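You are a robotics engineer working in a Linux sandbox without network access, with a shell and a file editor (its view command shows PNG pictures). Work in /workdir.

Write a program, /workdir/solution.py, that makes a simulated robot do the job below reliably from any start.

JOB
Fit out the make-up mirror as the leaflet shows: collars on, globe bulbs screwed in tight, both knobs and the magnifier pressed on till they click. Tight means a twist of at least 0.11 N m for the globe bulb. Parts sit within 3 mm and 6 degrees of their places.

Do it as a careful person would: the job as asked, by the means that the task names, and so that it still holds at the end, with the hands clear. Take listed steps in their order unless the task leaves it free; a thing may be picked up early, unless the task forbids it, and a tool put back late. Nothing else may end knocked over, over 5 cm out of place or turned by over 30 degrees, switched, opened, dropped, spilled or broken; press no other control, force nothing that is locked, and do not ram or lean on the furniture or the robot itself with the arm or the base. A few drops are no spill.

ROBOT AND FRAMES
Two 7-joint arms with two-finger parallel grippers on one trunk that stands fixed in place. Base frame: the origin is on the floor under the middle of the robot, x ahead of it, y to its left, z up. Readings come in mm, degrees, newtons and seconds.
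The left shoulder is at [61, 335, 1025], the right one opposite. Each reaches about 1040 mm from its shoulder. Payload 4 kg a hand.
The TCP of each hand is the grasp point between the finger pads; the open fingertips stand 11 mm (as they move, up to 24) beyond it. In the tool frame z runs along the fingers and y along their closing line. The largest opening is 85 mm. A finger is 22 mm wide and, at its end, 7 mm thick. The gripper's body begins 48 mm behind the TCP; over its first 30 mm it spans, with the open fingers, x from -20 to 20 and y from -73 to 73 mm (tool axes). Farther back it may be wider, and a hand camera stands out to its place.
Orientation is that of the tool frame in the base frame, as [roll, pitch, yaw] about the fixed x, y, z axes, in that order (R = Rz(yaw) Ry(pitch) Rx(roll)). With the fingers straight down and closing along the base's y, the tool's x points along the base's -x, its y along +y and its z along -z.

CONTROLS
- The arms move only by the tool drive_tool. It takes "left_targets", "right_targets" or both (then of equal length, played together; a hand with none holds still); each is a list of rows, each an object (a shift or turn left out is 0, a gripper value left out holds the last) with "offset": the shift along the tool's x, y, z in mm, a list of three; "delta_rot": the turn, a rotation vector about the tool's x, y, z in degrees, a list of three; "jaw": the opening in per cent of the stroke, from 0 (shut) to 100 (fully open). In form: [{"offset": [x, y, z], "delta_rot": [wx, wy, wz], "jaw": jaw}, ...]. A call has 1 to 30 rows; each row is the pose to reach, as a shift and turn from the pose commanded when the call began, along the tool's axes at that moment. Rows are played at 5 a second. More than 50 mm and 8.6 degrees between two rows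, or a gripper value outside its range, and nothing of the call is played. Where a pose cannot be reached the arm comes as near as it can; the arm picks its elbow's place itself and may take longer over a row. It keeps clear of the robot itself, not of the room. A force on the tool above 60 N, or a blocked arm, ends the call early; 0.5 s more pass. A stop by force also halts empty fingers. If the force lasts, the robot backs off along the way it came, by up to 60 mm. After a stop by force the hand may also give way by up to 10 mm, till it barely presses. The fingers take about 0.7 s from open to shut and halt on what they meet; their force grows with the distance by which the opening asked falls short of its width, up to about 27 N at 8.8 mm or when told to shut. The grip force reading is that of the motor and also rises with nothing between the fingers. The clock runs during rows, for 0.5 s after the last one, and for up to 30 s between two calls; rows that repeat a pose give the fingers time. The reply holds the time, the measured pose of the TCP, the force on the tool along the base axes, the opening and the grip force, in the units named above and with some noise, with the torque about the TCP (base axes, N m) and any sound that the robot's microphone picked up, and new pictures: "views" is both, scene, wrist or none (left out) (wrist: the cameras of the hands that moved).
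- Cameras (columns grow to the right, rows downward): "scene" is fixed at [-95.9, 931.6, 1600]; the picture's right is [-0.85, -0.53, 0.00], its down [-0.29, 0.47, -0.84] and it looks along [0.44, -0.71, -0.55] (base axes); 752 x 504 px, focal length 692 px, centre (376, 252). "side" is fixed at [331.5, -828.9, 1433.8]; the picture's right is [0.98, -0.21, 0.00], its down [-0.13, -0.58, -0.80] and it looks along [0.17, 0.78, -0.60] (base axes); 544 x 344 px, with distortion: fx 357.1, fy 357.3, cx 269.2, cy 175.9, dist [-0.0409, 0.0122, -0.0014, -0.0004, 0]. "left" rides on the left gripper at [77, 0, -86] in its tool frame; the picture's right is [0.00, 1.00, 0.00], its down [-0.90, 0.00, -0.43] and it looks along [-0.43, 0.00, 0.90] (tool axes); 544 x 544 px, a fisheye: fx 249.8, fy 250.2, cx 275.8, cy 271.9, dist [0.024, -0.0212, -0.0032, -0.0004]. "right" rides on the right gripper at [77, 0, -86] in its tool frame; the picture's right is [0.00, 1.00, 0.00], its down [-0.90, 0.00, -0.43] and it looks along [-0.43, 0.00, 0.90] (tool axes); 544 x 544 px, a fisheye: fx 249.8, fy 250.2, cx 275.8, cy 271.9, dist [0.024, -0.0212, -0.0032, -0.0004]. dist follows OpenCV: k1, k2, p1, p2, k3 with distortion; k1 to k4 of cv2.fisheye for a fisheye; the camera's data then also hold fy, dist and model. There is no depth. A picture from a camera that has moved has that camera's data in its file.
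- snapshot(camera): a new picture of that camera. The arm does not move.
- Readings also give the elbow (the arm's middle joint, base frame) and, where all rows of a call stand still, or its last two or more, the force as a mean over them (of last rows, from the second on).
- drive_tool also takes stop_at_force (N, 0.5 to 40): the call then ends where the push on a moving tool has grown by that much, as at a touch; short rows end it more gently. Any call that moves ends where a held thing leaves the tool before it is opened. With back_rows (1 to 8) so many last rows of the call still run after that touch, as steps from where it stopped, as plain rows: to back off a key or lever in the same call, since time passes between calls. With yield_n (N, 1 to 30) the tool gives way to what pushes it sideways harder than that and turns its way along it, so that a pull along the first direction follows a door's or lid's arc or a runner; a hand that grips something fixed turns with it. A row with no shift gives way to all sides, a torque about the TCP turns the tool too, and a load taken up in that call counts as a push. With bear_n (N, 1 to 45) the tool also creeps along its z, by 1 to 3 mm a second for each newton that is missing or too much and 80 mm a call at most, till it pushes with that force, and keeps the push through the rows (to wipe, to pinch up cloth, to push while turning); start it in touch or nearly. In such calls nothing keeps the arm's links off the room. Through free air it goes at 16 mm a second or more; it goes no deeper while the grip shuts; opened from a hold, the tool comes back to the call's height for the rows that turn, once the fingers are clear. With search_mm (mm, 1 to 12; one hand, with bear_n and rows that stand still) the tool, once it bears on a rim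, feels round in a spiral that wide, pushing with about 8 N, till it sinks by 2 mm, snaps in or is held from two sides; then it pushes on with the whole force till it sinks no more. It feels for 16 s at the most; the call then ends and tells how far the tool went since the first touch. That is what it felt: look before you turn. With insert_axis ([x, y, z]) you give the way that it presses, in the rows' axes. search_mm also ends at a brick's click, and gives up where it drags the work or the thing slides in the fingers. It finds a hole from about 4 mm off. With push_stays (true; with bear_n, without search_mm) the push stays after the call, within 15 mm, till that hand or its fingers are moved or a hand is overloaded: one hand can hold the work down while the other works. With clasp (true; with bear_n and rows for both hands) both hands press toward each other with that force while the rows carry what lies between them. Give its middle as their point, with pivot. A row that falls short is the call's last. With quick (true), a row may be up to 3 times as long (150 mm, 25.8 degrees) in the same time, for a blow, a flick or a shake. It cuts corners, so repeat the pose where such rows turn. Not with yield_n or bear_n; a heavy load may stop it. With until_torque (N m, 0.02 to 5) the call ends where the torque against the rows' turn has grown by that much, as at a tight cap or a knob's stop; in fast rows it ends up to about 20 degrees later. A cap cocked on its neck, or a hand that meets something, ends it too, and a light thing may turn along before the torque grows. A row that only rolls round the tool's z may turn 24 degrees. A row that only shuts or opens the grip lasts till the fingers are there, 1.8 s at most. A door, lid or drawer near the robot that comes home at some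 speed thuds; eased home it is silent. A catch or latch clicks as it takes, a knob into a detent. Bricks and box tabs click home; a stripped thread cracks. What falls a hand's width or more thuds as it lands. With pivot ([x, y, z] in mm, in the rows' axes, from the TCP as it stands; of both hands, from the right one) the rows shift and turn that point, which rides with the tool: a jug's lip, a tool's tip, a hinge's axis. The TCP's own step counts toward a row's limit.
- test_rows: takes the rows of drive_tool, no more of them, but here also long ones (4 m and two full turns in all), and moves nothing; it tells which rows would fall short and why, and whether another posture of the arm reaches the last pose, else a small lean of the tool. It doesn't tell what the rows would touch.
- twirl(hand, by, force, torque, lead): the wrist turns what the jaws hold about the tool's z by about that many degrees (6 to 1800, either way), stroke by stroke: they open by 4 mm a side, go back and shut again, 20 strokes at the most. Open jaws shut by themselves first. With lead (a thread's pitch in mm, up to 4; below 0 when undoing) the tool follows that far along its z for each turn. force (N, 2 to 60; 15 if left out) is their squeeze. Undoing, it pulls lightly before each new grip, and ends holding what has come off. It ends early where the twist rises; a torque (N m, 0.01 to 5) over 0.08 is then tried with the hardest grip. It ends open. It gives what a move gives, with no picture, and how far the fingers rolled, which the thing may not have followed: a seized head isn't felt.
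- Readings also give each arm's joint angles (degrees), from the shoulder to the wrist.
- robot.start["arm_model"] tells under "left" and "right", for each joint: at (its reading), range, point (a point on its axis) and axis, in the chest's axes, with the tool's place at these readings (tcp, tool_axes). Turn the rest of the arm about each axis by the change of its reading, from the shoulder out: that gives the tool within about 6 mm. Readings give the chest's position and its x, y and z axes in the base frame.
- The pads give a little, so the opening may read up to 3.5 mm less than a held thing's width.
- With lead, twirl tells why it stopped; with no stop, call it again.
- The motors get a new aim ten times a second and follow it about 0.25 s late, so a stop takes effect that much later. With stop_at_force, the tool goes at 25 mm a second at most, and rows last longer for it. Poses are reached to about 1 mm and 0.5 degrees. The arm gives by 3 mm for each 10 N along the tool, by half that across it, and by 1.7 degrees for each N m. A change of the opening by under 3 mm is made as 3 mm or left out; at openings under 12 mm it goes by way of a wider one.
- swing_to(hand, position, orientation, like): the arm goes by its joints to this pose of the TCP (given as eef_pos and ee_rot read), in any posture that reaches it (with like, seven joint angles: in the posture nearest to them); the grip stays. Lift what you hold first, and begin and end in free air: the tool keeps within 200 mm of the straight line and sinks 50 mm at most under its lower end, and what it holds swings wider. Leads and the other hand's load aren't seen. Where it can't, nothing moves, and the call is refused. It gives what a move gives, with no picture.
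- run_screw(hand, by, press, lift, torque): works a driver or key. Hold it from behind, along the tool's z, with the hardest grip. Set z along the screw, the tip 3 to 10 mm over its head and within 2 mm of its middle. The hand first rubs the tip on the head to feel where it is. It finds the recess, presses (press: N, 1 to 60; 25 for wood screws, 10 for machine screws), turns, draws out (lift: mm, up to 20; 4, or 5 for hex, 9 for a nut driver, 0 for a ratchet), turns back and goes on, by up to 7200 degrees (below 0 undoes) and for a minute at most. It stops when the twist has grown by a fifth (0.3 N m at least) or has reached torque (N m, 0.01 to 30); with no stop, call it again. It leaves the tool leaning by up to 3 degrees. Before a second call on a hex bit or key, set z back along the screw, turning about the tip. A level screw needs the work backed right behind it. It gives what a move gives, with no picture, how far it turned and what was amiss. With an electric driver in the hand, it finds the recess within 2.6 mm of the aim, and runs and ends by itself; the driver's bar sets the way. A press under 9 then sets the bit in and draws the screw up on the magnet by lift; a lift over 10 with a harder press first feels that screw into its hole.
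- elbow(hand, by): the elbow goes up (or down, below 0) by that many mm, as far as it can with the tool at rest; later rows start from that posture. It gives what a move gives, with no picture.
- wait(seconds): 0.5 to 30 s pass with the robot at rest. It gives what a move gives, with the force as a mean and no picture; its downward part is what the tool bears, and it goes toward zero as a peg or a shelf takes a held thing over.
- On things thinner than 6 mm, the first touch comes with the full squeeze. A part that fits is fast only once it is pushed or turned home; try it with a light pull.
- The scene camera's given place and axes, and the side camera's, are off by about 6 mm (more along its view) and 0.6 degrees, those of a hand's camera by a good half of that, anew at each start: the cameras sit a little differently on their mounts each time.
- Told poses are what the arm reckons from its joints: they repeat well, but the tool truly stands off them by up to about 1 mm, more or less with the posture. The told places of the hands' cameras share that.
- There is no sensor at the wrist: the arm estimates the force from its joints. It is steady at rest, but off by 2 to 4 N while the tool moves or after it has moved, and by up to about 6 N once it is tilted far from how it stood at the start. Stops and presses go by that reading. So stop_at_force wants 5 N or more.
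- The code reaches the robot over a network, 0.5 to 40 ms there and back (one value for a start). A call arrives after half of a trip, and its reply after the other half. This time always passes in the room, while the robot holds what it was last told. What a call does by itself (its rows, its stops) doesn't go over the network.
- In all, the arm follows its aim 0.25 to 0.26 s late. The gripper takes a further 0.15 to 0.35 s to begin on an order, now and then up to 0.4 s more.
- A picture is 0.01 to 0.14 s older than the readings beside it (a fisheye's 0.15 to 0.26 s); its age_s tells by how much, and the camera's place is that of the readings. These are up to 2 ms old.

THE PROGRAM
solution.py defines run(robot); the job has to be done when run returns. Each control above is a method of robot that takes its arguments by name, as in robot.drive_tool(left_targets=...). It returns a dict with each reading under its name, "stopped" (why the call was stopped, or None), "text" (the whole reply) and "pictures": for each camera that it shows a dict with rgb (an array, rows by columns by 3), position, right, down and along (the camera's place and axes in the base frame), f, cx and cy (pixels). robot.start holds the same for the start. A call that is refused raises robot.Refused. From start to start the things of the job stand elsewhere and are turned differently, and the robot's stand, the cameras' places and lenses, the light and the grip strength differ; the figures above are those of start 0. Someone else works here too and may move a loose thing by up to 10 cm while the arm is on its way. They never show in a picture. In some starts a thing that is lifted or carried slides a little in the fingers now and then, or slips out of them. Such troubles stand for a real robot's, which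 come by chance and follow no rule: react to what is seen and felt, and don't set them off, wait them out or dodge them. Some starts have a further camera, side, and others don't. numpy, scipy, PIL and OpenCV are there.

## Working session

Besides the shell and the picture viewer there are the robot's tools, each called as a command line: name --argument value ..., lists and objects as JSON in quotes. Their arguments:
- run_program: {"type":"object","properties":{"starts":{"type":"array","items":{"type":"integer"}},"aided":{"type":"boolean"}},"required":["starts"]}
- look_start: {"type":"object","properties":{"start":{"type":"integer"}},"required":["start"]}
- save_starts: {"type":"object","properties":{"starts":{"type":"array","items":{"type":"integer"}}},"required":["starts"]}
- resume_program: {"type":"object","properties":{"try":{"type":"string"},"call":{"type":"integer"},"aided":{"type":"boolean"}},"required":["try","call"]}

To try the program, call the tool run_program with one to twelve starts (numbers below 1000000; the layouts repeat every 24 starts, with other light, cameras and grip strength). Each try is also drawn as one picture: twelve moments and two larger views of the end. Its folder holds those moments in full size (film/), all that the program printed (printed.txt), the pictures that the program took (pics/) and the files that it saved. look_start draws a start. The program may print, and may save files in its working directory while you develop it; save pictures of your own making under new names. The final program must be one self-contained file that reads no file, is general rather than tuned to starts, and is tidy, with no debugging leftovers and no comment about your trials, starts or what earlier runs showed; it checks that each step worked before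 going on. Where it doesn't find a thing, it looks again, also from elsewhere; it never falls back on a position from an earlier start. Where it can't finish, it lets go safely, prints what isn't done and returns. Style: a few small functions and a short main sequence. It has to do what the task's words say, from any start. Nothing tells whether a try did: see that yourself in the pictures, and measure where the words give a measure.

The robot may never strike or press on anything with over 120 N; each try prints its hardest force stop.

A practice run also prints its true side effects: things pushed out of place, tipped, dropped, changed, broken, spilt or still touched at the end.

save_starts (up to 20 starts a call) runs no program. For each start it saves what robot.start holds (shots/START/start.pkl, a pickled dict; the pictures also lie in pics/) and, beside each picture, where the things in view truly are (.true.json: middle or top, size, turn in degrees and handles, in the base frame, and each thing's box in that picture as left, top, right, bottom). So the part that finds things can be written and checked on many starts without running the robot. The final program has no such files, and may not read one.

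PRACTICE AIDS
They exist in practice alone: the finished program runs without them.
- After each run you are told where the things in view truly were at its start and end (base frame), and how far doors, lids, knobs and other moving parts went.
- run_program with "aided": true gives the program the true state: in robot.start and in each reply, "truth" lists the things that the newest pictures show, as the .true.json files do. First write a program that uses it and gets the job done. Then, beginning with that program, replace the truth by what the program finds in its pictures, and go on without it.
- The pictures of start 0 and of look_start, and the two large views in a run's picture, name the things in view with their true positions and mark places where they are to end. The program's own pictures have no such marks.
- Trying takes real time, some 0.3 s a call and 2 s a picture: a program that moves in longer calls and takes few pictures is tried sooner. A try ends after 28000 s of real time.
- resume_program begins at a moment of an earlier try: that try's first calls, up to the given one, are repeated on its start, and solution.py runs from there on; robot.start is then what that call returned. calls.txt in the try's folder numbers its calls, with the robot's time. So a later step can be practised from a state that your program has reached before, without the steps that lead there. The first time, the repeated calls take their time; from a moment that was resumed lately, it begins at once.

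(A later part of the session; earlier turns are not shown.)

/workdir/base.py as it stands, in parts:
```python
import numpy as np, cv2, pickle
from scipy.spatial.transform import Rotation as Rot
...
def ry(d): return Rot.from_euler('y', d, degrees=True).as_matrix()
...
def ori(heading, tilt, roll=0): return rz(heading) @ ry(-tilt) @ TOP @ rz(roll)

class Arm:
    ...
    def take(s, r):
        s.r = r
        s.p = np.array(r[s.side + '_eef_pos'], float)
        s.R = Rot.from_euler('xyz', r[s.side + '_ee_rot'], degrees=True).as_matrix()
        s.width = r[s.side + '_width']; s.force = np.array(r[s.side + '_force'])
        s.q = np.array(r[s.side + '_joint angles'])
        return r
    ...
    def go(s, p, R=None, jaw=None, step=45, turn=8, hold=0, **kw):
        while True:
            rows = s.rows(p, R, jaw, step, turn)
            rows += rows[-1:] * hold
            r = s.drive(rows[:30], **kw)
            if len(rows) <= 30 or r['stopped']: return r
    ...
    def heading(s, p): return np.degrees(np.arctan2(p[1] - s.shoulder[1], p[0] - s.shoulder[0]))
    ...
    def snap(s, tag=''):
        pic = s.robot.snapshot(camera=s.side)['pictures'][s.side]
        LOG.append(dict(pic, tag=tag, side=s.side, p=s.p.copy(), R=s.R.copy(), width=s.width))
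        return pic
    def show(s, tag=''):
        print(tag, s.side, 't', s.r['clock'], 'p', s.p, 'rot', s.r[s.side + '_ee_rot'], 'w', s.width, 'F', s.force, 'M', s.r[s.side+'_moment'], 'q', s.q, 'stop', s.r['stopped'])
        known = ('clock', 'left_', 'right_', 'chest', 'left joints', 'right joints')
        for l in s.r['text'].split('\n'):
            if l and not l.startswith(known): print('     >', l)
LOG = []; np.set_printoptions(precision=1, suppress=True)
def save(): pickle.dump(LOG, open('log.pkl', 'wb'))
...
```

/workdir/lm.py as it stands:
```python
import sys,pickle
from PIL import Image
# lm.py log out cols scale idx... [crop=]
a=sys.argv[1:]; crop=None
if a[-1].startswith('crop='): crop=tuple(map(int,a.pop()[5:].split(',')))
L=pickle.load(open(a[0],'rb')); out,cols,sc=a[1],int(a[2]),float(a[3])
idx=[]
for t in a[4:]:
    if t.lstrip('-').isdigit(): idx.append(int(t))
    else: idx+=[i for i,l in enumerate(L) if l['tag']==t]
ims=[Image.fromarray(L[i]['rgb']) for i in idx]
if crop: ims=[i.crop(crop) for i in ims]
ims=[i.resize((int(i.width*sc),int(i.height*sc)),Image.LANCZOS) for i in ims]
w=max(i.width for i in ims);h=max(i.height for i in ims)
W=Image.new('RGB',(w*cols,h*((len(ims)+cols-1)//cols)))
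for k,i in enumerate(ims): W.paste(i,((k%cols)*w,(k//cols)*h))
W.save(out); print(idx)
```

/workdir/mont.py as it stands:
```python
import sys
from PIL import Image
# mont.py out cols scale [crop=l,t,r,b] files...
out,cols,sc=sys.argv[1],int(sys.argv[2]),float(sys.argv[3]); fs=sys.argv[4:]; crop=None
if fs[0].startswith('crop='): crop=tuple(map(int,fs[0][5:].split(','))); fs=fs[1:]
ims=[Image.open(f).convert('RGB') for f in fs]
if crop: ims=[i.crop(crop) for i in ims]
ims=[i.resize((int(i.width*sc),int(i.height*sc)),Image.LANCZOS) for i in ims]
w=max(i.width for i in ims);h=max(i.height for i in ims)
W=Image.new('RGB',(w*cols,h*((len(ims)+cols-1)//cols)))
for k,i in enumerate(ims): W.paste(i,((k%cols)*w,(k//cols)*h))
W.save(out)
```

resume_program --try "runs/007_start0" --call 150 --aided true

```text
start 0: the program ran to its end; ended at 498 s after 121 calls; force stops 0; side effects: none; picture: runs/009_start0/film.png
truly, at the start (base frame, mm): make-up mirror middle [625.0, 20.0, 827.0], turned -90.0 degrees; brass collar middle [515.0, 235.0, 811.0], turned -90.0 degrees; brass collar middle [515.0, 300.0, 811.0], turned -90.0 degrees; brass collar middle [580.0, 235.0, 811.0], turned -90.0 degrees; brass collar middle [580.0, 300.0, 811.0], turned -90.0 degrees; brass collar middle [638.0, 250.0, 811.0], turned -137.0 degrees; brass collar middle [651.0, 314.0, 811.0], turned 26.0 degrees; globe bulb middle [523.0, -219.0, 841.0], turned -90.0 degrees; globe bulb middle [585.0, -219.0, 841.0], turned -90.0 degrees; globe bulb middle [647.0, -219.0, 841.0], turned -90.0 degrees; globe bulb middle [606.0, -435.0, 817.0], turned 28.0 degrees; globe bulb middle [585.0, -281.0, 841.0], turned -90.0 degrees; globe bulb middle [510.0, -442.0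, 817.0], turned 137.0 degrees; dimmer knob middle [526.0, 414.0, 814.0], turned -123.0 degrees; dimmer knob middle [655.0, 370.0, 814.0], turned -90.0 degrees; spot magnifier middle [582.0, 370.0, 815.0], turned -90.0 degrees
truly, at the end (base frame, mm): make-up mirror middle [625.0, 20.0, 827.0], turned -90.0 degrees; brass collar middle [720.0, -99.0, 839.0], turned -110.0 degrees; brass collar middle [646.0, -97.0, 839.0], turned -122.0 degrees; brass collar middle [570.0, -98.0, 839.0], turned -118.0 degrees; brass collar middle [580.0, 300.0, 811.0], turned -90.0 degrees; brass collar middle [638.0, 250.0, 811.0], turned -137.0 degrees; brass collar middle [651.0, 314.0, 811.0], turned 26.0 degrees; globe bulb middle [720.0, -98.0, 867.0], turned 98.0 degrees; globe bulb middle [645.0, -98.0, 867.0], turned 102.0 degrees; globe bulb middle [647.0, -219.0, 841.0], turned -90.0 degrees; globe bulb middle [606.0, -435.0, 817.0], turned 28.0 degrees; globe bulb middle [585.0, -281.0, 841.0], turned -90.0 degrees; globe bulb middle [510.0, -442.0, 817.0], turned 137.0 degrees; dimmer knob middle [525.0, -42.0, 842.0], turned -172.0 degrees; dimmer knob middle [579.0, 369.0, 814.0], turned -104.0 degrees; spot magnifier middle [527.0, 20.0, 843.0], turned -127.0 degrees
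[ 0.  -1.2  0.2]
grip right t 465.2 p [ 642.3 -103.2  891.9] rot [180.0, -27.1, 61.9] w 39.7 F [-0.9 -2.  -0.5] M [0.23, -0.26, -0.16] q [ -6.6  43.9 -31.   84.6   1.5  37.1  47.6] stop None
turn right t 467.4 p [ 639.9 -101.3  891.7] rot [-180.0, -27.4, 25.7] w 39.7 F [ 0.9 -1.9 -0.4] M [0.37, 0.04, 0.14] q [17.8 35.2 -3.6 95.  -1.1 22.6  6.3] stop stopped in row 7 (right hand): the torque grew by the amount asked; the commanded pose is now the measured one
     > stopped in row 7 (right hand): the torque grew by the amount asked; the commanded pose is now the measured one
   turned [  0.3  -0.3 -36.4] centre [ 0.4 -0.6  0.4]
grip right t 475.0 p [ 642.6 -102.9  891.2] rot [-179.9, -26.9, 61.9] w 39.7 F [ 1.1 -1.9 -0.3] M [0.33, 0.22, 0.01] q [ -6.6  44.1 -31.2  84.4   2.1  37.3  47. ] stop None
turn right t 476.7 p [ 641.  -101.8  891.2] rot [179.9, -27.3, 38.5] w 39.7 F [-0.9 -2.6  0.2] M [0.29, -0.2, 0.06] q [  6.4  37.3 -15.9  92.9  -0.1  25.2  21.5] stop stopped in row 5 (right hand): the torque grew by the amount asked; the commanded pose is now the measured one
     > stopped in row 5 (right hand): the torque grew by the amount asked; the commanded pose is now the measured one
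   turned [  0.2  -0.3 -23.6] centre [ 0.8 -0.   0.2]
grip right t 484.4 p [ 642.3 -103.5  891.6] rot [-179.9, -26.9, 62.3] w 39.1 F [-0.2 -1.9 -0.9] M [0.31, -0.01, -0.04] q [ -6.9  44.4 -31.8  84.2   2.5  37.7  47.2] stop None
turn right t 485.2 p [ 642.6 -102.6  891.6] rot [-179.8, -27.0, 60.3] w 38.8 F [-0.4 -1.5  0.6] M [0.3, -0.1, -0.12] q [ -6.3  43.8 -30.9  85.    2.3  36.4  45.1] stop stopped in row 2 (right hand): the torque grew by the amount asked; the commanded pose is now the measured one
     > stopped in row 2 (right hand): the torque grew by the amount asked; the commanded pose is now the measured one
   turned [ 0.1  0.2 -1.7] centre [0.6 0.7 0.7]
grip right t 492.7 p [ 642.1 -103.5  891.1] rot [179.8, -26.9, 62.0] w 38.8 F [-1.4 -2.2 -0.3] M [0.15, -0.27, -0.1] q [ -6.6  44.1 -31.4  84.6   2.8  37.   46.5] stop None
turn right t 493.7 p [ 642.3 -102.1  890.9] rot [179.7, -27.0, 56.3] w 38.4 F [ 1.  -2.8 -1.2] M [0.58, -0.02, -0.09] q [ -4.3  42.2 -28.5  87.2   2.1  33.2  40.5] stop stopped in row 3 (right hand): the torque grew by the amount asked; the commanded pose is now the measured one
     > stopped in row 3 (right hand): the torque grew by the amount asked; the commanded pose is now the measured one
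   turned [-0.1 -0.2 -5.9] centre [ 0.7  0.9 -0. ]
```

```bash
cd /workdir; grep -E "turned|heard" runs/009_start0/printed.txt; grep -E "^turn " runs/009_start0/printed.txt | cut -c1-130;  python3 lm.py runs/009_start0/log.pkl v/a.png 6 1 0 1 10 11 28 29 crop=140,160,420,440;  python3 lm.py runs/007_start0/log.pkl v/b.png 6 1 0 1 2 9 10 11 crop=140,160,420,440; python3 mont.py v/a.png 1 1 v/a.png v/b.png
```

```text
   turned [ -0.3   0.1 -80.2] centre [ 0.8 -1.6 -0. ]
   turned [  0.    0.  -79.9] centre [ 1.2 -1.6  0.1]
   turned [  0.   -0.6 -80.2] centre [ 1.  -1.7  0.5]
   turned [ -0.4  -0.1 -80. ] centre [ 0.4 -1.1  0.2]
   turned [ -0.   -0.1 -80.2] centre [ 1.1 -1.6  0.6]
   turned [  0.1  -0.3 -80. ] centre [ 1.3 -1.4 -0.2]
   turned [ -0.    0.1 -79.6] centre [ 0.8 -1.4 -0.1]
   turned [ -0.2  -0.3 -37.5] centre [ 0.8 -0.5  0.7]
   turned [ -0.3  -0.  -80.3] centre [ 0.5 -1.3 -0.2]
   turned [ -0.   -0.5 -80.2] centre [ 0.7 -1.1 -0.5]
   turned [ -0.5  -0.2 -80.2] centre [ 0.  -1.2  0.2]
   turned [  0.3  -0.3 -36.4] centre [ 0.4 -0.6  0.4]
   turned [  0.2  -0.3 -23.6] centre [ 0.8 -0.   0.2]
   turned [ 0.1  0.2 -1.7] centre [0.6 0.7 0.7]
   turned [-0.1 -0.2 -5.9] centre [ 0.7  0.9 -0. ]
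turn right t 349.4 p [640.1 -97.7 897.9] rot [179.8, -26.8, -18.0] w 39.7 F [ 4.3 -7.1 -0.6] M [0.59, -0.02, 0.02] q [ 51.6  42.3 
turn right t 359.6 p [640.4 -97.7 897.4] rot [-180.0, -27.0, -17.8] w 38.4 F [ 1.1 -3.6  0.8] M [-0.02, -0.32, -0.01] q [ 51.1  42
turn right t 370.5 p [640.1 -97.7 897.1] rot [179.8, -27.5, -18.0] w 39.7 F [ 1.8 -4.1  0. ] M [0.27, -0.22, -0.21] q [ 52.   42.2
turn right t 381.6 p [639.6 -97.2 896.2] rot [179.6, -27.0, -17.7] w 39.7 F [-2.5 -5.1  1.6] M [0.42, -0.1, 0.12] q [ 51.8  42.5  
turn right t 392.2 p [640.3 -97.7 896. ] rot [179.9, -27.1, -18.1] w 38.4 F [ 2.1 -7.   1.6] M [0.57, -0.11, 0.13] q [ 52.   42.5 
turn right t 403.9 p [640.5 -97.5 894.5] rot [-180.0, -27.3, -17.9] w 39.7 F [ 2.8 -6.3 -0.3] M [0.56, -0.15, 0.14] q [ 51.9  42.5
turn right t 414.2 p [640.  -97.6 894.1] rot [-180.0, -26.9, -17.5] w 39.7 F [ 1.8 -5.7  2.6] M [0.44, -0.04, 0.12] q [ 51.3  42.3
turn right t 424.4 p [ 640.2 -101.   894.2] rot [179.6, -27.1, 24.8] w 38.4 F [ 0.1 -2.2  0.2] M [0.36, -0.24, 0.03] q [20.4 34.9 
turn right t 435.3 p [639.8 -97.4 893. ] rot [179.7, -26.9, -18.1] w 39.7 F [ 2.3 -2.3 -1.1] M [0.19, -0.29, -0.17] q [ 51.3  42.6
turn right t 446.5 p [639.9 -97.2 892.1] rot [179.8, -27.4, -18.0] w 38.8 F [ 0.3 -5.7 -0.1] M [0.39, -0.33, 0.12] q [ 51.6  42.5 
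turn right t 458.0 p [639.3 -97.2 892.2] rot [179.4, -27.0, -17.8] w 39.7 F [-3.2 -3.9  2.8] M [0.4, -0.29, -0.03] q [ 51.   42.5 
turn right t 467.4 p [ 639.9 -101.3  891.7] rot [-180.0, -27.4, 25.7] w 39.7 F [ 0.9 -1.9 -0.4] M [0.37, 0.04, 0.14] q [17.8 35.2 
turn right t 476.7 p [ 641.  -101.8  891.2] rot [179.9, -27.3, 38.5] w 39.7 F [-0.9 -2.6  0.2] M [0.29, -0.2, 0.06] q [  6.4  37.3
turn right t 485.2 p [ 642.6 -102.6  891.6] rot [-179.8, -27.0, 60.3] w 38.8 F [-0.4 -1.5  0.6] M [0.3, -0.1, -0.12] q [ -6.3  43.
turn right t 493.7 p [ 642.3 -102.1  890.9] rot [179.7, -27.0, 56.3] w 38.4 F [ 1.  -2.8 -1.2] M [0.58, -0.02, -0.09] q [ -4.3  42
[0, 1, 10, 11, 28, 29]
[0, 1, 2, 9, 10, 11]
```

View /workdir/v/a.png

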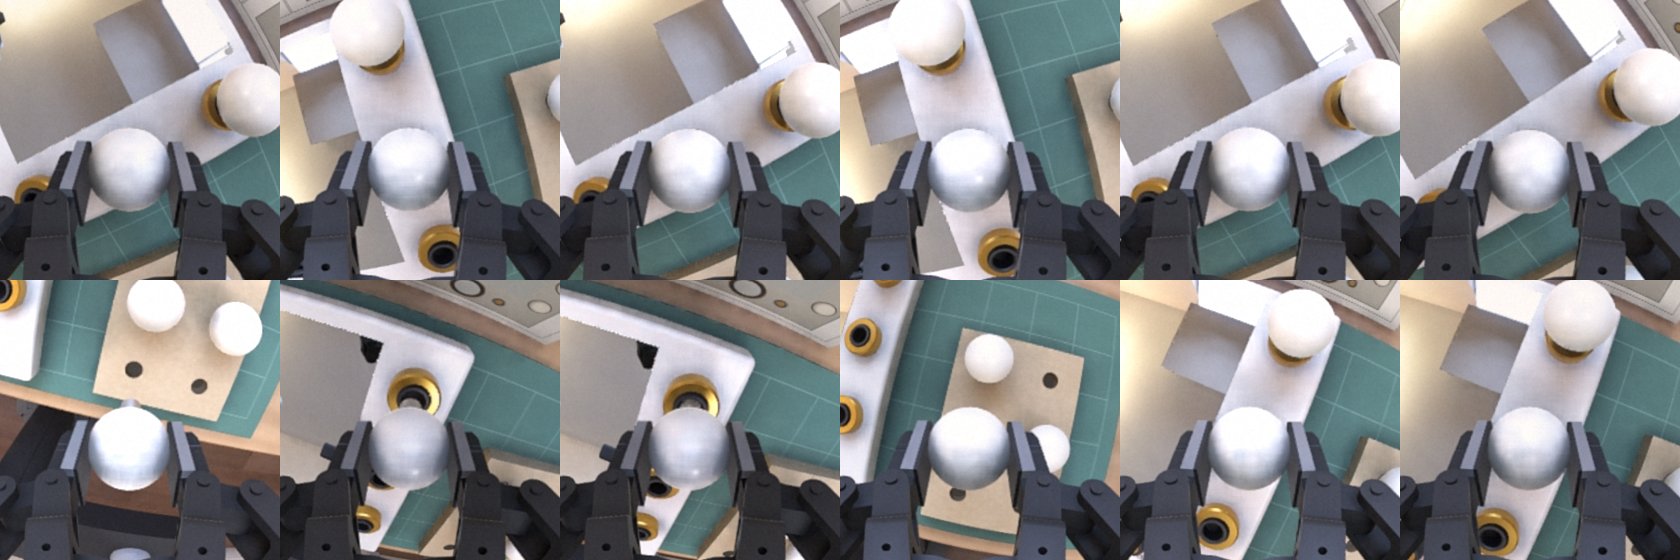

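```bash
cd /workdir; cat >> base.py <<'E'
CAM = np.array([77, 0, -86.])
def reach(A, p, R): return np.linalg.norm(p - 309.5 * R[:, 2] - A.shoulder)
def swing(A, p, R):
    w = p - 309.5 * R[:, 2]
    like = [-A.sign * A.heading(w), 30, 0, 90, 0, 40, 0]
    try:
        A.take(A.robot.swing_to(hand=A.side, position=np.array(p, float).tolist(), orientation=Rot.from_matrix(R).as_euler('xyz', degrees=True).tolist(), like=like))
    except A.robot.Refused as e:
        print('refused', e); A.go(p, R)
def view_pose(A, target, dist, tilt, roll=0, up=12):
    target = np.array(target, float)
    for t in range(tilt, 70, 3):
        R = ori(A.heading(target), t, roll)
        aim = R @ ry(-25.4 + up) @ Z
        p = target - dist * aim - R @ CAM
        if reach(A, p, R) < 715: break
    return p, R
E
cat > ex7.py <<'E'
import time
def run(robot):
    t0 = time.time()
    T = robot.start['truth']; pickle.dump(T, open('truth.pkl', 'wb'))
    L, R = Arm(robot, 'left'), Arm(robot, 'right')
    m = np.array([t for t in T if 'mirror' in t['name']][0]['centre']) * [1, 1, 0]
    def park(A): swing(A, np.array([450, 430. * A.sign, 1030]), ori(0, 15)); A.show('park')
    def look(A, tag, *a, **k):
        p, O = view_pose(A, *a, **k); A.go(p, O, hold=2); A.show(tag); print('   err', A.p - p); A.snap(tag)
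    park(R); park(L)
    for A in (L, R):
        if A is L:
            swing(A, np.array([500., 0, 1050]), ori(-15, 30)); A.show('first'); A.snap('first')
        for dist, tilt, roll in ((240, 15, 70 * A.sign), (230, 25, 0), (240, 15, -70 * A.sign)):
            look(A, 'cal', m + [20, 0, 840], dist, tilt, roll)
        for dx, dy, tilt in ((-40, 230, 15), (-20, 330, 30), (-40, 430, 15)):
            look(A, 'survey', m + [dx, A.sign * dy, 810], 290, tilt)
        near = [t for t in T if (('bulb' in t['name']) == (A is R)) and 'mirror' not in t['name'] and (t['tilt'] > 0 or 'magn' in t['name'])]
        if A is L: near += [t for t in T if 'collar' in t['name']][:1]
        for t in near[:4]:
            for roll in (-45, 45):
                look(A, 'close', t['centre'], 200, 15, roll, up=0); LOG[-1]['thing'] = t
        A.go(A.p + 40 * Z)
        park(A)
    save(); print('real', time.time() - t0)
E
cat base.py ex7.py > solution.py
```

```text
(no output)
```

run_program --starts '[1,23]' --aided true

```text
start 1: the program ran to its end; ended at 94 s after 56 calls; force stops 0; side effects: none; picture: runs/010_start1/film.png
truly, at the start (base frame, mm): make-up mirror middle [725.0, -80.0, 827.0], turned -90.0 degrees; brass collar middle [615.0, 135.0, 811.0], turned -90.0 degrees; brass collar middle [615.0, 200.0, 811.0], turned -90.0 degrees; brass collar middle [680.0, 135.0, 811.0], turned -90.0 degrees; brass collar middle [673.0, 190.0, 811.0], turned 92.0 degrees; brass collar middle [759.0, 112.0, 811.0], turned -35.0 degrees; brass collar middle [745.0, 200.0, 811.0], turned -90.0 degrees; globe bulb middle [667.0, -259.0, 822.0], turned 127.0 degrees; globe bulb middle [685.0, -319.0, 841.0], turned -90.0 degrees; globe bulb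 middle [747.0, -319.0, 841.0], turned -90.0 degrees; globe bulb middle [707.0, -490.0, 817.0], turned -149.0 degrees; globe bulb middle [685.0, -381.0, 841.0], turned -90.0 degrees; globe bulb middle [653.0, -447.0, 822.0], turned 10.0 degrees; dimmer knob middle [768.0, 324.0, 811.0], turned -8.0 degrees; dimmer knob middle [755.0, 270.0, 814.0], turned -90.0 degrees; spot magnifier middle [682.0, 270.0, 815.0], turned -90.0 degrees
truly, at the end (base frame, mm): make-up mirror middle [725.0, -80.0, 827.0], turned -90.0 degrees; brass collar middle [615.0, 135.0, 811.0], turned -90.0 degrees; brass collar middle [615.0, 200.0, 811.0], turned -90.0 degrees; brass collar middle [680.0, 135.0, 811.0], turned -90.0 degrees; brass collar middle [673.0, 190.0, 811.0], turned 92.0 degrees; brass collar middle [759.0, 112.0, 811.0], turned -35.0 degrees; brass collar middle [745.0, 200.0, 811.0], turned -90.0 degrees; globe bulb middle [667.0, -259.0, 822.0], turned 127.0 degrees; globe bulb middle [685.0, -319.0, 841.0], turned -90.0 degrees; globe bulb middle [747.0, -319.0, 841.0], turned -90.0 degrees; globe bulb middle [707.0, -490.0, 817.0], turned -149.0 degrees; globe bulb middle [685.0, -381.0, 841.0], turned -90.0 degrees; globe bulb middle [653.0, -447.0, 822.0], turned 10.0 degrees; dimmer knob middle [768.0, 324.0, 811.0], turned -8.0 degrees; dimmer knob middle [755.0, 270.0, 814.0], turned -90.0 degrees; spot magnifier middle [682.0, 270.0, 815.0], turned -90.0 degrees
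 91.0] w 85.1 F [-0.8 -0.1  0.2] M [-0.04, -0.24, -0.14] q [  4.1  48.7 -35.6  53.1  29.   70.2  57.7] stop None
   err [-0.4  0.7 -0. ]
cal right t 62.8 p [ 671.  -108.6  955.4] rot [180.0, -25.1, 20.7] w 85.1 F [ 2.9 -0.1  0.6] M [0.06, 0.48, 0.02] q [  8.1  35.9 -19.6  81.3  18.4  40.3 -12.5] stop None
   err [ 0.7 -0.8  0.6]
cal right t 65.5 p [695.3 -76.6 980. ] rot [-165.7, -5.4, -50.2] w 85.1 F [ 0.1  0.4 -0.6] M [-0.2, -0.06, -0.15] q [ 21.2  44.   -1.6  55.    2.   65.8 -72.3] stop None
   err [-0.3  0.4 -0.5]
survey right t 67.9 p [ 623.7 -312.7  997.5] rot [179.8, -14.9, 2.1] w 85.1 F [-0.3  0.7 -1.4] M [-0.15, -0.06, -0.15] q [ -8.1  27.6 -15.3  82.5   9.5  56.1  -6.9] stop None
   err [-1.1 -0.3  0.6]
survey right t 69.4 p [ 599.1 -397.1  974.7] rot [-179.7, -29.8, -6.8] w 85.1 F [ 1.6  1.2 -0.3] M [-0.21, 0.35, -0.32] q [-17.   19.  -12.1 106.4   8.8  25.4  -7.1] stop None
   err [-0.1  0.6 -0.2]
survey right t 71.0 p [ 627.2 -493.6  997. ] rot [-179.9, -15.0, -15.4] w 85.1 F [-0.7  0.2 -1.6] M [-0.14, -0.05, -0.12] q [-22.   30.4  -9.4  77.2   5.7  57.8  -3.2] stop None
   err [0.2 0.1 0.1]
close right t 73.7 p [ 649.4 -255.6  914.4] rot [169.1, -10.5, 52.9] w 85.1 F [0.  1.2 0.5] M [-0.18, 0.02, -0.14] q [ -7.6  37.6 -25.1  84.2  22.2  47.4  28. ] stop None
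   err [ 1.5 -0.5 -0.6]
close right t 77.1 p [ 649.2 -267.9  915. ] rot [-169.2, -10.6, -38.8] w 85.1 F [2.1 0.4 0.2] M [-0.01, 0.41, -0.15] q [  4.5  34.8  -1.8  85.1   0.9  45.1 -44.2] stop None
   err [-0.2 -0.4 -0. ]
close right t 79.8 p [ 690.  -480.3  910.3] rot [169.5, -10.4, 32.5] w 85.1 F [0.  2.5 0.2] M [-0.38, 0.02, -0.18] q [-23.7  43.8 -19.9  71.4  18.1  52.7  33.1] stop None
   err [-0.5 -0.7  0.3]
close right t 83.2 p [ 687.7 -490.4  909.5] rot [-169.3, -10.7, -59.8] w 85.1 F [0.9 2.3 0.4] M [-0.33, 0.2, -0.23] q [-12.9  41.9   2.9  72.5  -2.8  50.6 -42.4] stop None
   err [ 0.1  1.3 -0.5]
close right t 86.5 p [ 636.  -437.9  915.3] rot [169.1, -10.7, 35.5] w 85.1 F [ 0.4  0.7 -0.3] M [-0.04, -0.03, -0.1] q [-23.9  36.  -21.6  86.2  18.6  45.8  30.9] stop None
   err [ 0.  -0.4  0.3]
close right t 89.9 p [ 633.5 -449.6  914.7] rot [-169.5, -10.4, -56.6] w 85.1 F [ 0.   0.4 -0.6] M [-0.06, 0.04, -0.06] q [-11.8  34.1   0.5  86.3  -0.9  44.8 -43. ] stop None
   err [-0.2  0.1 -0.3]
park right t 94.4 p [ 450.2 -430.2 1029.7] rot [179.9, -14.9, -0.2] w 85.1 F [ 3.2 -1.7 -1. ] M [0.38, 0.35, -0.04] q [-36.3   5.4 -19.9 106.5  -2.8  54.1  17.8] stop None
real 41.833065032958984

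start 23: the program ran to its end; ended at 97 s after 56 calls; force stops 0; side effects: none; picture: runs/010_start23/film.png
truly, at the start (base frame, mm): make-up mirror middle [675.0, -130.0, 827.0], turned -90.0 degrees; brass collar middle [565.0, 85.0, 811.0], turned -90.0 degrees; brass collar middle [565.0, 150.0, 811.0], turned -90.0 degrees; brass collar middle [630.0, 85.0, 811.0], turned -90.0 degrees; brass collar middle [720.0, 204.0, 811.0], turned 176.0 degrees; brass collar middle [715.0, 75.0, 811.0], turned 79.0 degrees; brass collar middle [695.0, 150.0, 811.0], turned -90.0 degrees; globe bulb middle [573.0, -369.0, 841.0], turned -90.0 degrees; globe bulb middle [635.0, -369.0, 841.0], turned -90.0 degrees; globe bulb middle [697.0, -369.0, 841.0], turned -90.0 degrees; globe bulb middle [716.0, -494.0, 822.0], turned 153.0 degrees; globe bulb middle [635.0, -488.0, 822.0], turned 160.0 degrees; globe bulb middle [558.0, -494.0, 821.0], turned 159.0 degrees; dimmer knob middle [574.0, 253.0, 814.0], turned -136.0 degrees; dimmer knob middle [706.0, 269.0, 813.0], turned -34.0 degrees; spot magnifier middle [639.0, 250.0, 815.0], turned 84.0 degrees
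truly, at the end (base frame, mm): make-up mirror middle [675.0, -130.0, 827.0], turned -90.0 degrees; brass collar middle [565.0, 85.0, 811.0], turned -90.0 degrees; brass collar middle [565.0, 150.0, 811.0], turned -90.0 degrees; brass collar middle [630.0, 85.0, 811.0], turned -90.0 degrees; brass collar middle [720.0, 204.0, 811.0], turned 176.0 degrees; brass collar middle [715.0, 75.0, 811.0], turned 79.0 degrees; brass collar middle [695.0, 150.0, 811.0], turned -90.0 degrees; globe bulb middle [573.0, -369.0, 841.0], turned -90.0 degrees; globe bulb middle [635.0, -369.0, 841.0], turned -90.0 degrees; globe bulb middle [697.0, -369.0, 841.0], turned -90.0 degrees; globe bulb middle [716.0, -494.0, 822.0], turned 153.0 degrees; globe bulb middle [635.0, -488.0, 822.0], turned 160.0 degrees; globe bulb middle [558.0, -494.0, 821.0], turned 159.0 degrees; dimmer knob middle [574.0, 253.0, 814.0], turned -136.0 degrees; dimmer knob middle [706.0, 269.0, 813.0], turned -34.0 degrees; spot magnifier middle [639.0, 250.0, 815.0], turned 84.0 degrees
165.6, -4.9, 88.5] w 85.2 F [1.  0.3 0.5] M [-0.09, 0.23, 0.03] q [ -3.7  39.6 -36.7  71.5  27.5  61.6  54.2] stop None
   err [-0.7  0.2 -0.6]
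cal right t 65.5 p [ 619.5 -154.7  955.2] rot [-179.8, -24.8, 17.8] w 85.2 F [-0.2  0.6  1.5] M [-0.17, 0.1, 0.18] q [  5.2  28.  -17.5  94.5  15.   34.5 -11.6] stop None
   err [ 0.3 -0.2  0.4]
cal right t 68.2 p [ 645.8 -124.1  980.7] rot [-166.0, -5.2, -52.7] w 85.2 F [-1.8  1.   0.9] M [-0.21, -0.02, 0.13] q [ 19.2  34.8  -0.5  71.9   1.   58.4 -72. ] stop None
   err [0.  0.7 0.2]
survey right t 70.5 p [ 575.3 -358.1  996.3] rot [-179.6, -15.0, -2.5] w 85.2 F [-0.7 -0.5  1. ] M [0.06, 0.1, 0.11] q [-11.5  21.1 -10.9  92.4   4.7  51.9  -3.1] stop None
   err [ 0.5 -0.7 -0.6]
survey right t 72.1 p [ 549.9 -438.   974.8] rot [179.7, -30.2, -11.5] w 85.2 F [-0.9  1.3  0.8] M [-0.14, 0.09, 0.03] q [-18.6  13.6  -7.1 114.1   4.4  22.3  -3.1] stop None
   err [-0.8  0.1 -0.1]
survey right t 73.6 p [ 578.9 -538.5  997.2] rot [179.9, -15.0, -21.7] w 85.2 F [-0.4  0.   1.3] M [-0.1, 0.04, 0.14] q [-25.6  26.1  -5.5  84.    3.3  55.1  -2.3] stop None
   err [-0.  -0.5  0.3]
close right t 75.9 p [ 699.7 -483.1  914.8] rot [169.4, -10.8, 32.5] w 85.2 F [-1.2  0.5  0.5] M [-0.06, -0.08, 0.13] q [-22.   44.2 -16.5  68.9  14.6  53.6  35.8] stop None
   err [ 0.2  0.5 -0.2]
close right t 79.2 p [ 697.3 -495.3  915. ] rot [-169.4, -10.6, -59.7] w 85.2 F [0.  0.6 0.8] M [-0.02, 0.1, 0.04] q [-11.7  43.    5.9  69.2  -5.4  53.1 -40.5] stop None
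   err [ 0.7  0.4 -0. ]
close right t 82.5 p [ 618.5 -476.9  915.4] rot [169.2, -10.7, 31.1] w 85.2 F [ 0.1 -0.9  1.4] M [0.2, 0.21, 0.14] q [-25.1  34.1 -16.3  88.2  13.8  44.2  34.1] stop None
   err [-0.2  0.3  0.4]
close right t 85.9 p [ 615.2 -489.4  914.9] rot [-169.6, -10.5, -60.7] w 85.2 F [-2.5 -0.1  1.3] M [-0.08, -0.19, 0.07] q [-12.6  33.1   5.8  88.2  -5.1  44.3 -39.5] stop None
   err [-0.3 -0.2 -0.1]
close right t 89.0 p [ 542.1 -482.8  913.9] rot [169.4, -10.5, 28.1] w 85.2 F [-0.4  0.4  1.5] M [-0.08, 0.22, 0.1] q [-29.7  26.3 -16.8 102.3  12.9  38.1  33.4] stop None
   err [-0.2 -0.4 -0.1]
close right t 92.3 p [ 538.7 -494.1  914.2] rot [-169.1, -10.6, -63.7] w 85.2 F [ 0.9  0.7 -0.3] M [-0.1, 0.21, 0.1] q [-14.2  24.8   7.3 103.3  -6.3  37.1 -37.8] stop None
   err [0.2 0.2 0.2]
park right t 96.6 p [ 450.5 -429.7 1029.9] rot [179.9, -15.0, -0.2] w 85.2 F [ 1.  -0.2  1.6] M [-0.09, 0.38, 0.07] q [-34.5   5.3 -18.1 106.5  -3.   54.1  17.9] stop None
real 42.18123984336853
```

```bash
cd /workdir; ls runs; grep -v err runs/010_start1/printed.txt | cut -c1-200 | sed -E 's/F \[.*M \[[^]]*\]//' ; grep -h err runs/01[01]*/printed.txt | tr -d '\n '; grep -E "park|refused|real|>" runs/011*/printed.txt | cut -c1-200
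```

```text
003_start0
004_start0
005_start0
006_start0
007_start0
008_start0
009_start0
010_start1
010_start23
park right t 7.2 p [ 450.1 -430.3 1029.6] rot [-180.0, -15.0, 0.0] w 85.1  q [-33.    5.2 -16.1 106.6  -3.6  54.   18.9] stop None
park left t 14.7 p [ 450.   429.9 1030. ] rot [-180.0, -14.9, 0.1] w 85.1  q [-35.    5.4 -18.4 106.4  -3.2  54.3  18.2] stop None
first left t 20.0 p [ 500.1    0.5 1050.2] rot [179.8, -29.9, -14.9] w 85.1  q [ 65.2  16.6  27.2  95.3   7.2  42.8 -29.9] stop None
cal left t 23.1 p [710.5 -36.  978.8] rot [-162.9, -5.7, -102.3] w 85.1  q [27.1 53.3 -7.  37.7  6.  71.2 70. ] stop None
cal left t 25.9 p [676.8 -38.4 954.9] rot [179.8, -24.8, -31.0] w 85.1  q [33.6 43.3  6.3 64.3 -6.6 47.9  4.4] stop None
cal left t 28.6 p [689.4 -70.1 977.4] rot [162.8, -6.0, 39.8] w 85.1  q [ 39.4  53.2  23.   39.3 -20.4  71.7 -63.6] stop None
survey left t 31.2 p [627.3 167.2 997.1] rot [179.9, -15.1, -16.5] w 85.1  q [22.3 29.9 10.9 77.7 -7.4 58.   6.1] stop None
survey left t 32.9 p [600.3 264.4 975.6] rot [-179.6, -29.7, -7.8] w 85.1  q [ 15.7  18.4  11.6 106.8  -9.9  25.7  10. ] stop None
survey left t 34.4 p [624.2 348.3 996.8] rot [179.6, -15.4, 1.4] w 85.1  q [  9.4  26.7  18.2  84.  -11.6  55.5   9.8] stop None
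close left t 36.6 p [749.6 330.6 903.3] rot [169.3, -10.5, 44.9] w 85.1  q [ 11.   49.2  25.2  61.9 -23.7  58.2 -30.1] stop None
close left t 39.9 p [750.2 318.3 904.1] rot [-169.3, -10.5, -46.8] w 85.1  q [ 3.6 48.1  6.  61.1 -5.5 56.1 48.1] stop None
close left t 43.1 p [664.1 277.7 907.9] rot [169.6, -10.8, 40.2] w 85.1  q [ 19.9  38.2  25.6  83.2 -22.1  48.  -27.6] stop None
close left t 46.4 p [662.9 266.3 908.3] rot [-169.2, -10.6, -52.0] w 85.1  q [ 7.7 36.7  3.1 82.8 -2.8 45.5 47.2] stop None
close left t 49.4 p [599.5 147.  904.6] rot [169.2, -10.5, 26.1] w 85.1  q [ 32.2  33.7  21.7  91.6 -19.4  43.  -27.8] stop None
close left t 52.7 p [596.1 134.9 904.2] rot [-169.3, -10.4, -65.9] w 85.1  q [19.4 33.  -0.9 90.7  0.8 41.4 44.3] stop None
park left t 56.7 p [ 449.5  429.9 1030.1] rot [-180.0, -15.3, 0.0] w 85.1  q [-35.9   5.1 -19.2 106.7  -3.4  53.9  18.7] stop None
cal right t 60.0 p [ 709.2 -113.9  980.5] rot [166.1, -5.2, 91.0] w 85.1  q [  4.1  48.7 -35.6  53.1  29.   70.2  57.7] stop None
cal right t 62.8 p [ 671.  -108.6  955.4] rot [180.0, -25.1, 20.7] w 85.1  q [  8.1  35.9 -19.6  81.3  18.4  40.3 -12.5] stop None
cal right t 65.5 p [695.3 -76.6 980. ] rot [-165.7, -5.4, -50.2] w 85.1  q [ 21.2  44.   -1.6  55.    2.   65.8 -72.3] stop None
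survey right t 67.9 p [ 623.7 -312.7  997.5] rot [179.8, -14.9, 2.1] w 85.1  q [ -8.1  27.6 -15.3  82.5   9.5  56.1  -6.9] stop None
survey right t 69.4 p [ 599.1 -397.1  974.7] rot [-179.7, -29.8, -6.8] w 85.1  q [-17.   19.  -12.1 106.4   8.8  25.4  -7.1] stop None
survey right t 71.0 p [ 627.2 -493.6  997. ] rot [-179.9, -15.0, -15.4] w 85.1  q [-22.   30.4  -9.4  77.2   5.7  57.8  -3.2] stop None
close right t 73.7 p [ 649.4 -255.6  914.4] rot [169.1, -10.5, 52.9] w 85.1  q [ -7.6  37.6 -25.1  84.2  22.2  47.4  28. ] stop None
close right t 77.1 p [ 649.2 -267.9  915. ] rot [-169.2, -10.6, -38.8] w 85.1  q [  4.5  34.8  -1.8  85.1   0.9  45.1 -44.2] stop None
close right t 79.8 p [ 690.  -480.3  910.3] rot [169.5, -10.4, 32.5] w 85.1  q [-23.7  43.8 -19.9  71.4  18.1  52.7  33.1] stop None
close right t 83.2 p [ 687.7 -490.4  909.5] rot [-169.3, -10.7, -59.8] w 85.1  q [-12.9  41.9   2.9  72.5  -2.8  50.6 -42.4] stop None
close right t 86.5 p [ 636.  -437.9  915.3] rot [169.1, -10.7, 35.5] w 85.1  q [-23.9  36.  -21.6  86.2  18.6  45.8  30.9] stop None
close right t 89.9 p [ 633.5 -449.6  914.7] rot [-169.5, -10.4, -56.6] w 85.1  q [-11.8  34.1   0.5  86.3  -0.9  44.8 -43. ] stop None
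park right t 94.4 p [ 450.2 -430.2 1029.7] rot [179.9, -14.9, -0.2] w 85.1  q [-36.3   5.4 -19.9 106.5  -2.8  54.1  17.8] stop None
real 41.833065032958984
err[-0.-0.40.8]err[-0.10.30.1]err[-0.3-0.2-0.6]err[0.0.10.2]err[0.90.50.7]err[-0.6-0.3-0.1]err[0.0.1-0.7]err[0.80.20.1]err[-0.1-0.4-0.1]err[-0.10.60.3]err[-0.2-0.10.6]err[0.6-0.50.2]err[-0.40.7-0.]err[0.7-0.80.6]err[-0.30.4-0.5]err[-1.1-0.30.6]err[-0.10.6-0.2]err[0.20.10.1]err[1.5-0.5-0.6]err[-0.2-0.4-0.]err[-0.5-0.70.3]err[0.11.3-0.5]err[0.-0.40.3]err[-0.20.1-0.3]err[-0.1-0.61.]err[-0.20.6-0.6]err[-0.4-0.40.4]err[0.8-0.2-0.6]err[-0.20.5-0.4]err[-0.6-0.1-0.1]err[0.4-0.9-0.4]err[0.80.31.1]err[-0.10.6-0.2]err[-0.2-0.40.5]err[0.0.0.6]err[-0.30.-0.7]err[-0.70.2-0.6]err[0.3-0.20.4]err[0.0.70.2]err[0.5-0.7-0.6]err[-0.80.1-0.1]err[-0.-0.50.3]err[0.20.5-0.2]err[0.70.4-0.]err[-0.20.30.4]err[-0.3-0.2-0.1]err[-0.2-0.4-0.1]err[0.20.20.2]grep: runs/011*/printed.txt: No such file or directory
```

```bash
cd /workdir; python3 lm.py runs/010_start1/log.pkl v/a.png 4 0.75 0 1 2 3 4 6 7 8 16 18 19 20; python3 - <<'E'
import re
s=open('/workdir/base.py').read()
s=s.replace("import numpy as np, cv2, pickle","import numpy as np, cv2, pickle, builtins\n_f = open('out.txt', 'w')\ndef print(*a): builtins.print(*a, file=_f, flush=True)")
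open('/workdir/base.py','w').write(s)
E
cat base.py ex7.py > solution.py
```

```text
[0, 1, 2, 3, 4, 6, 7, 8, 16, 18, 19, 20]
```

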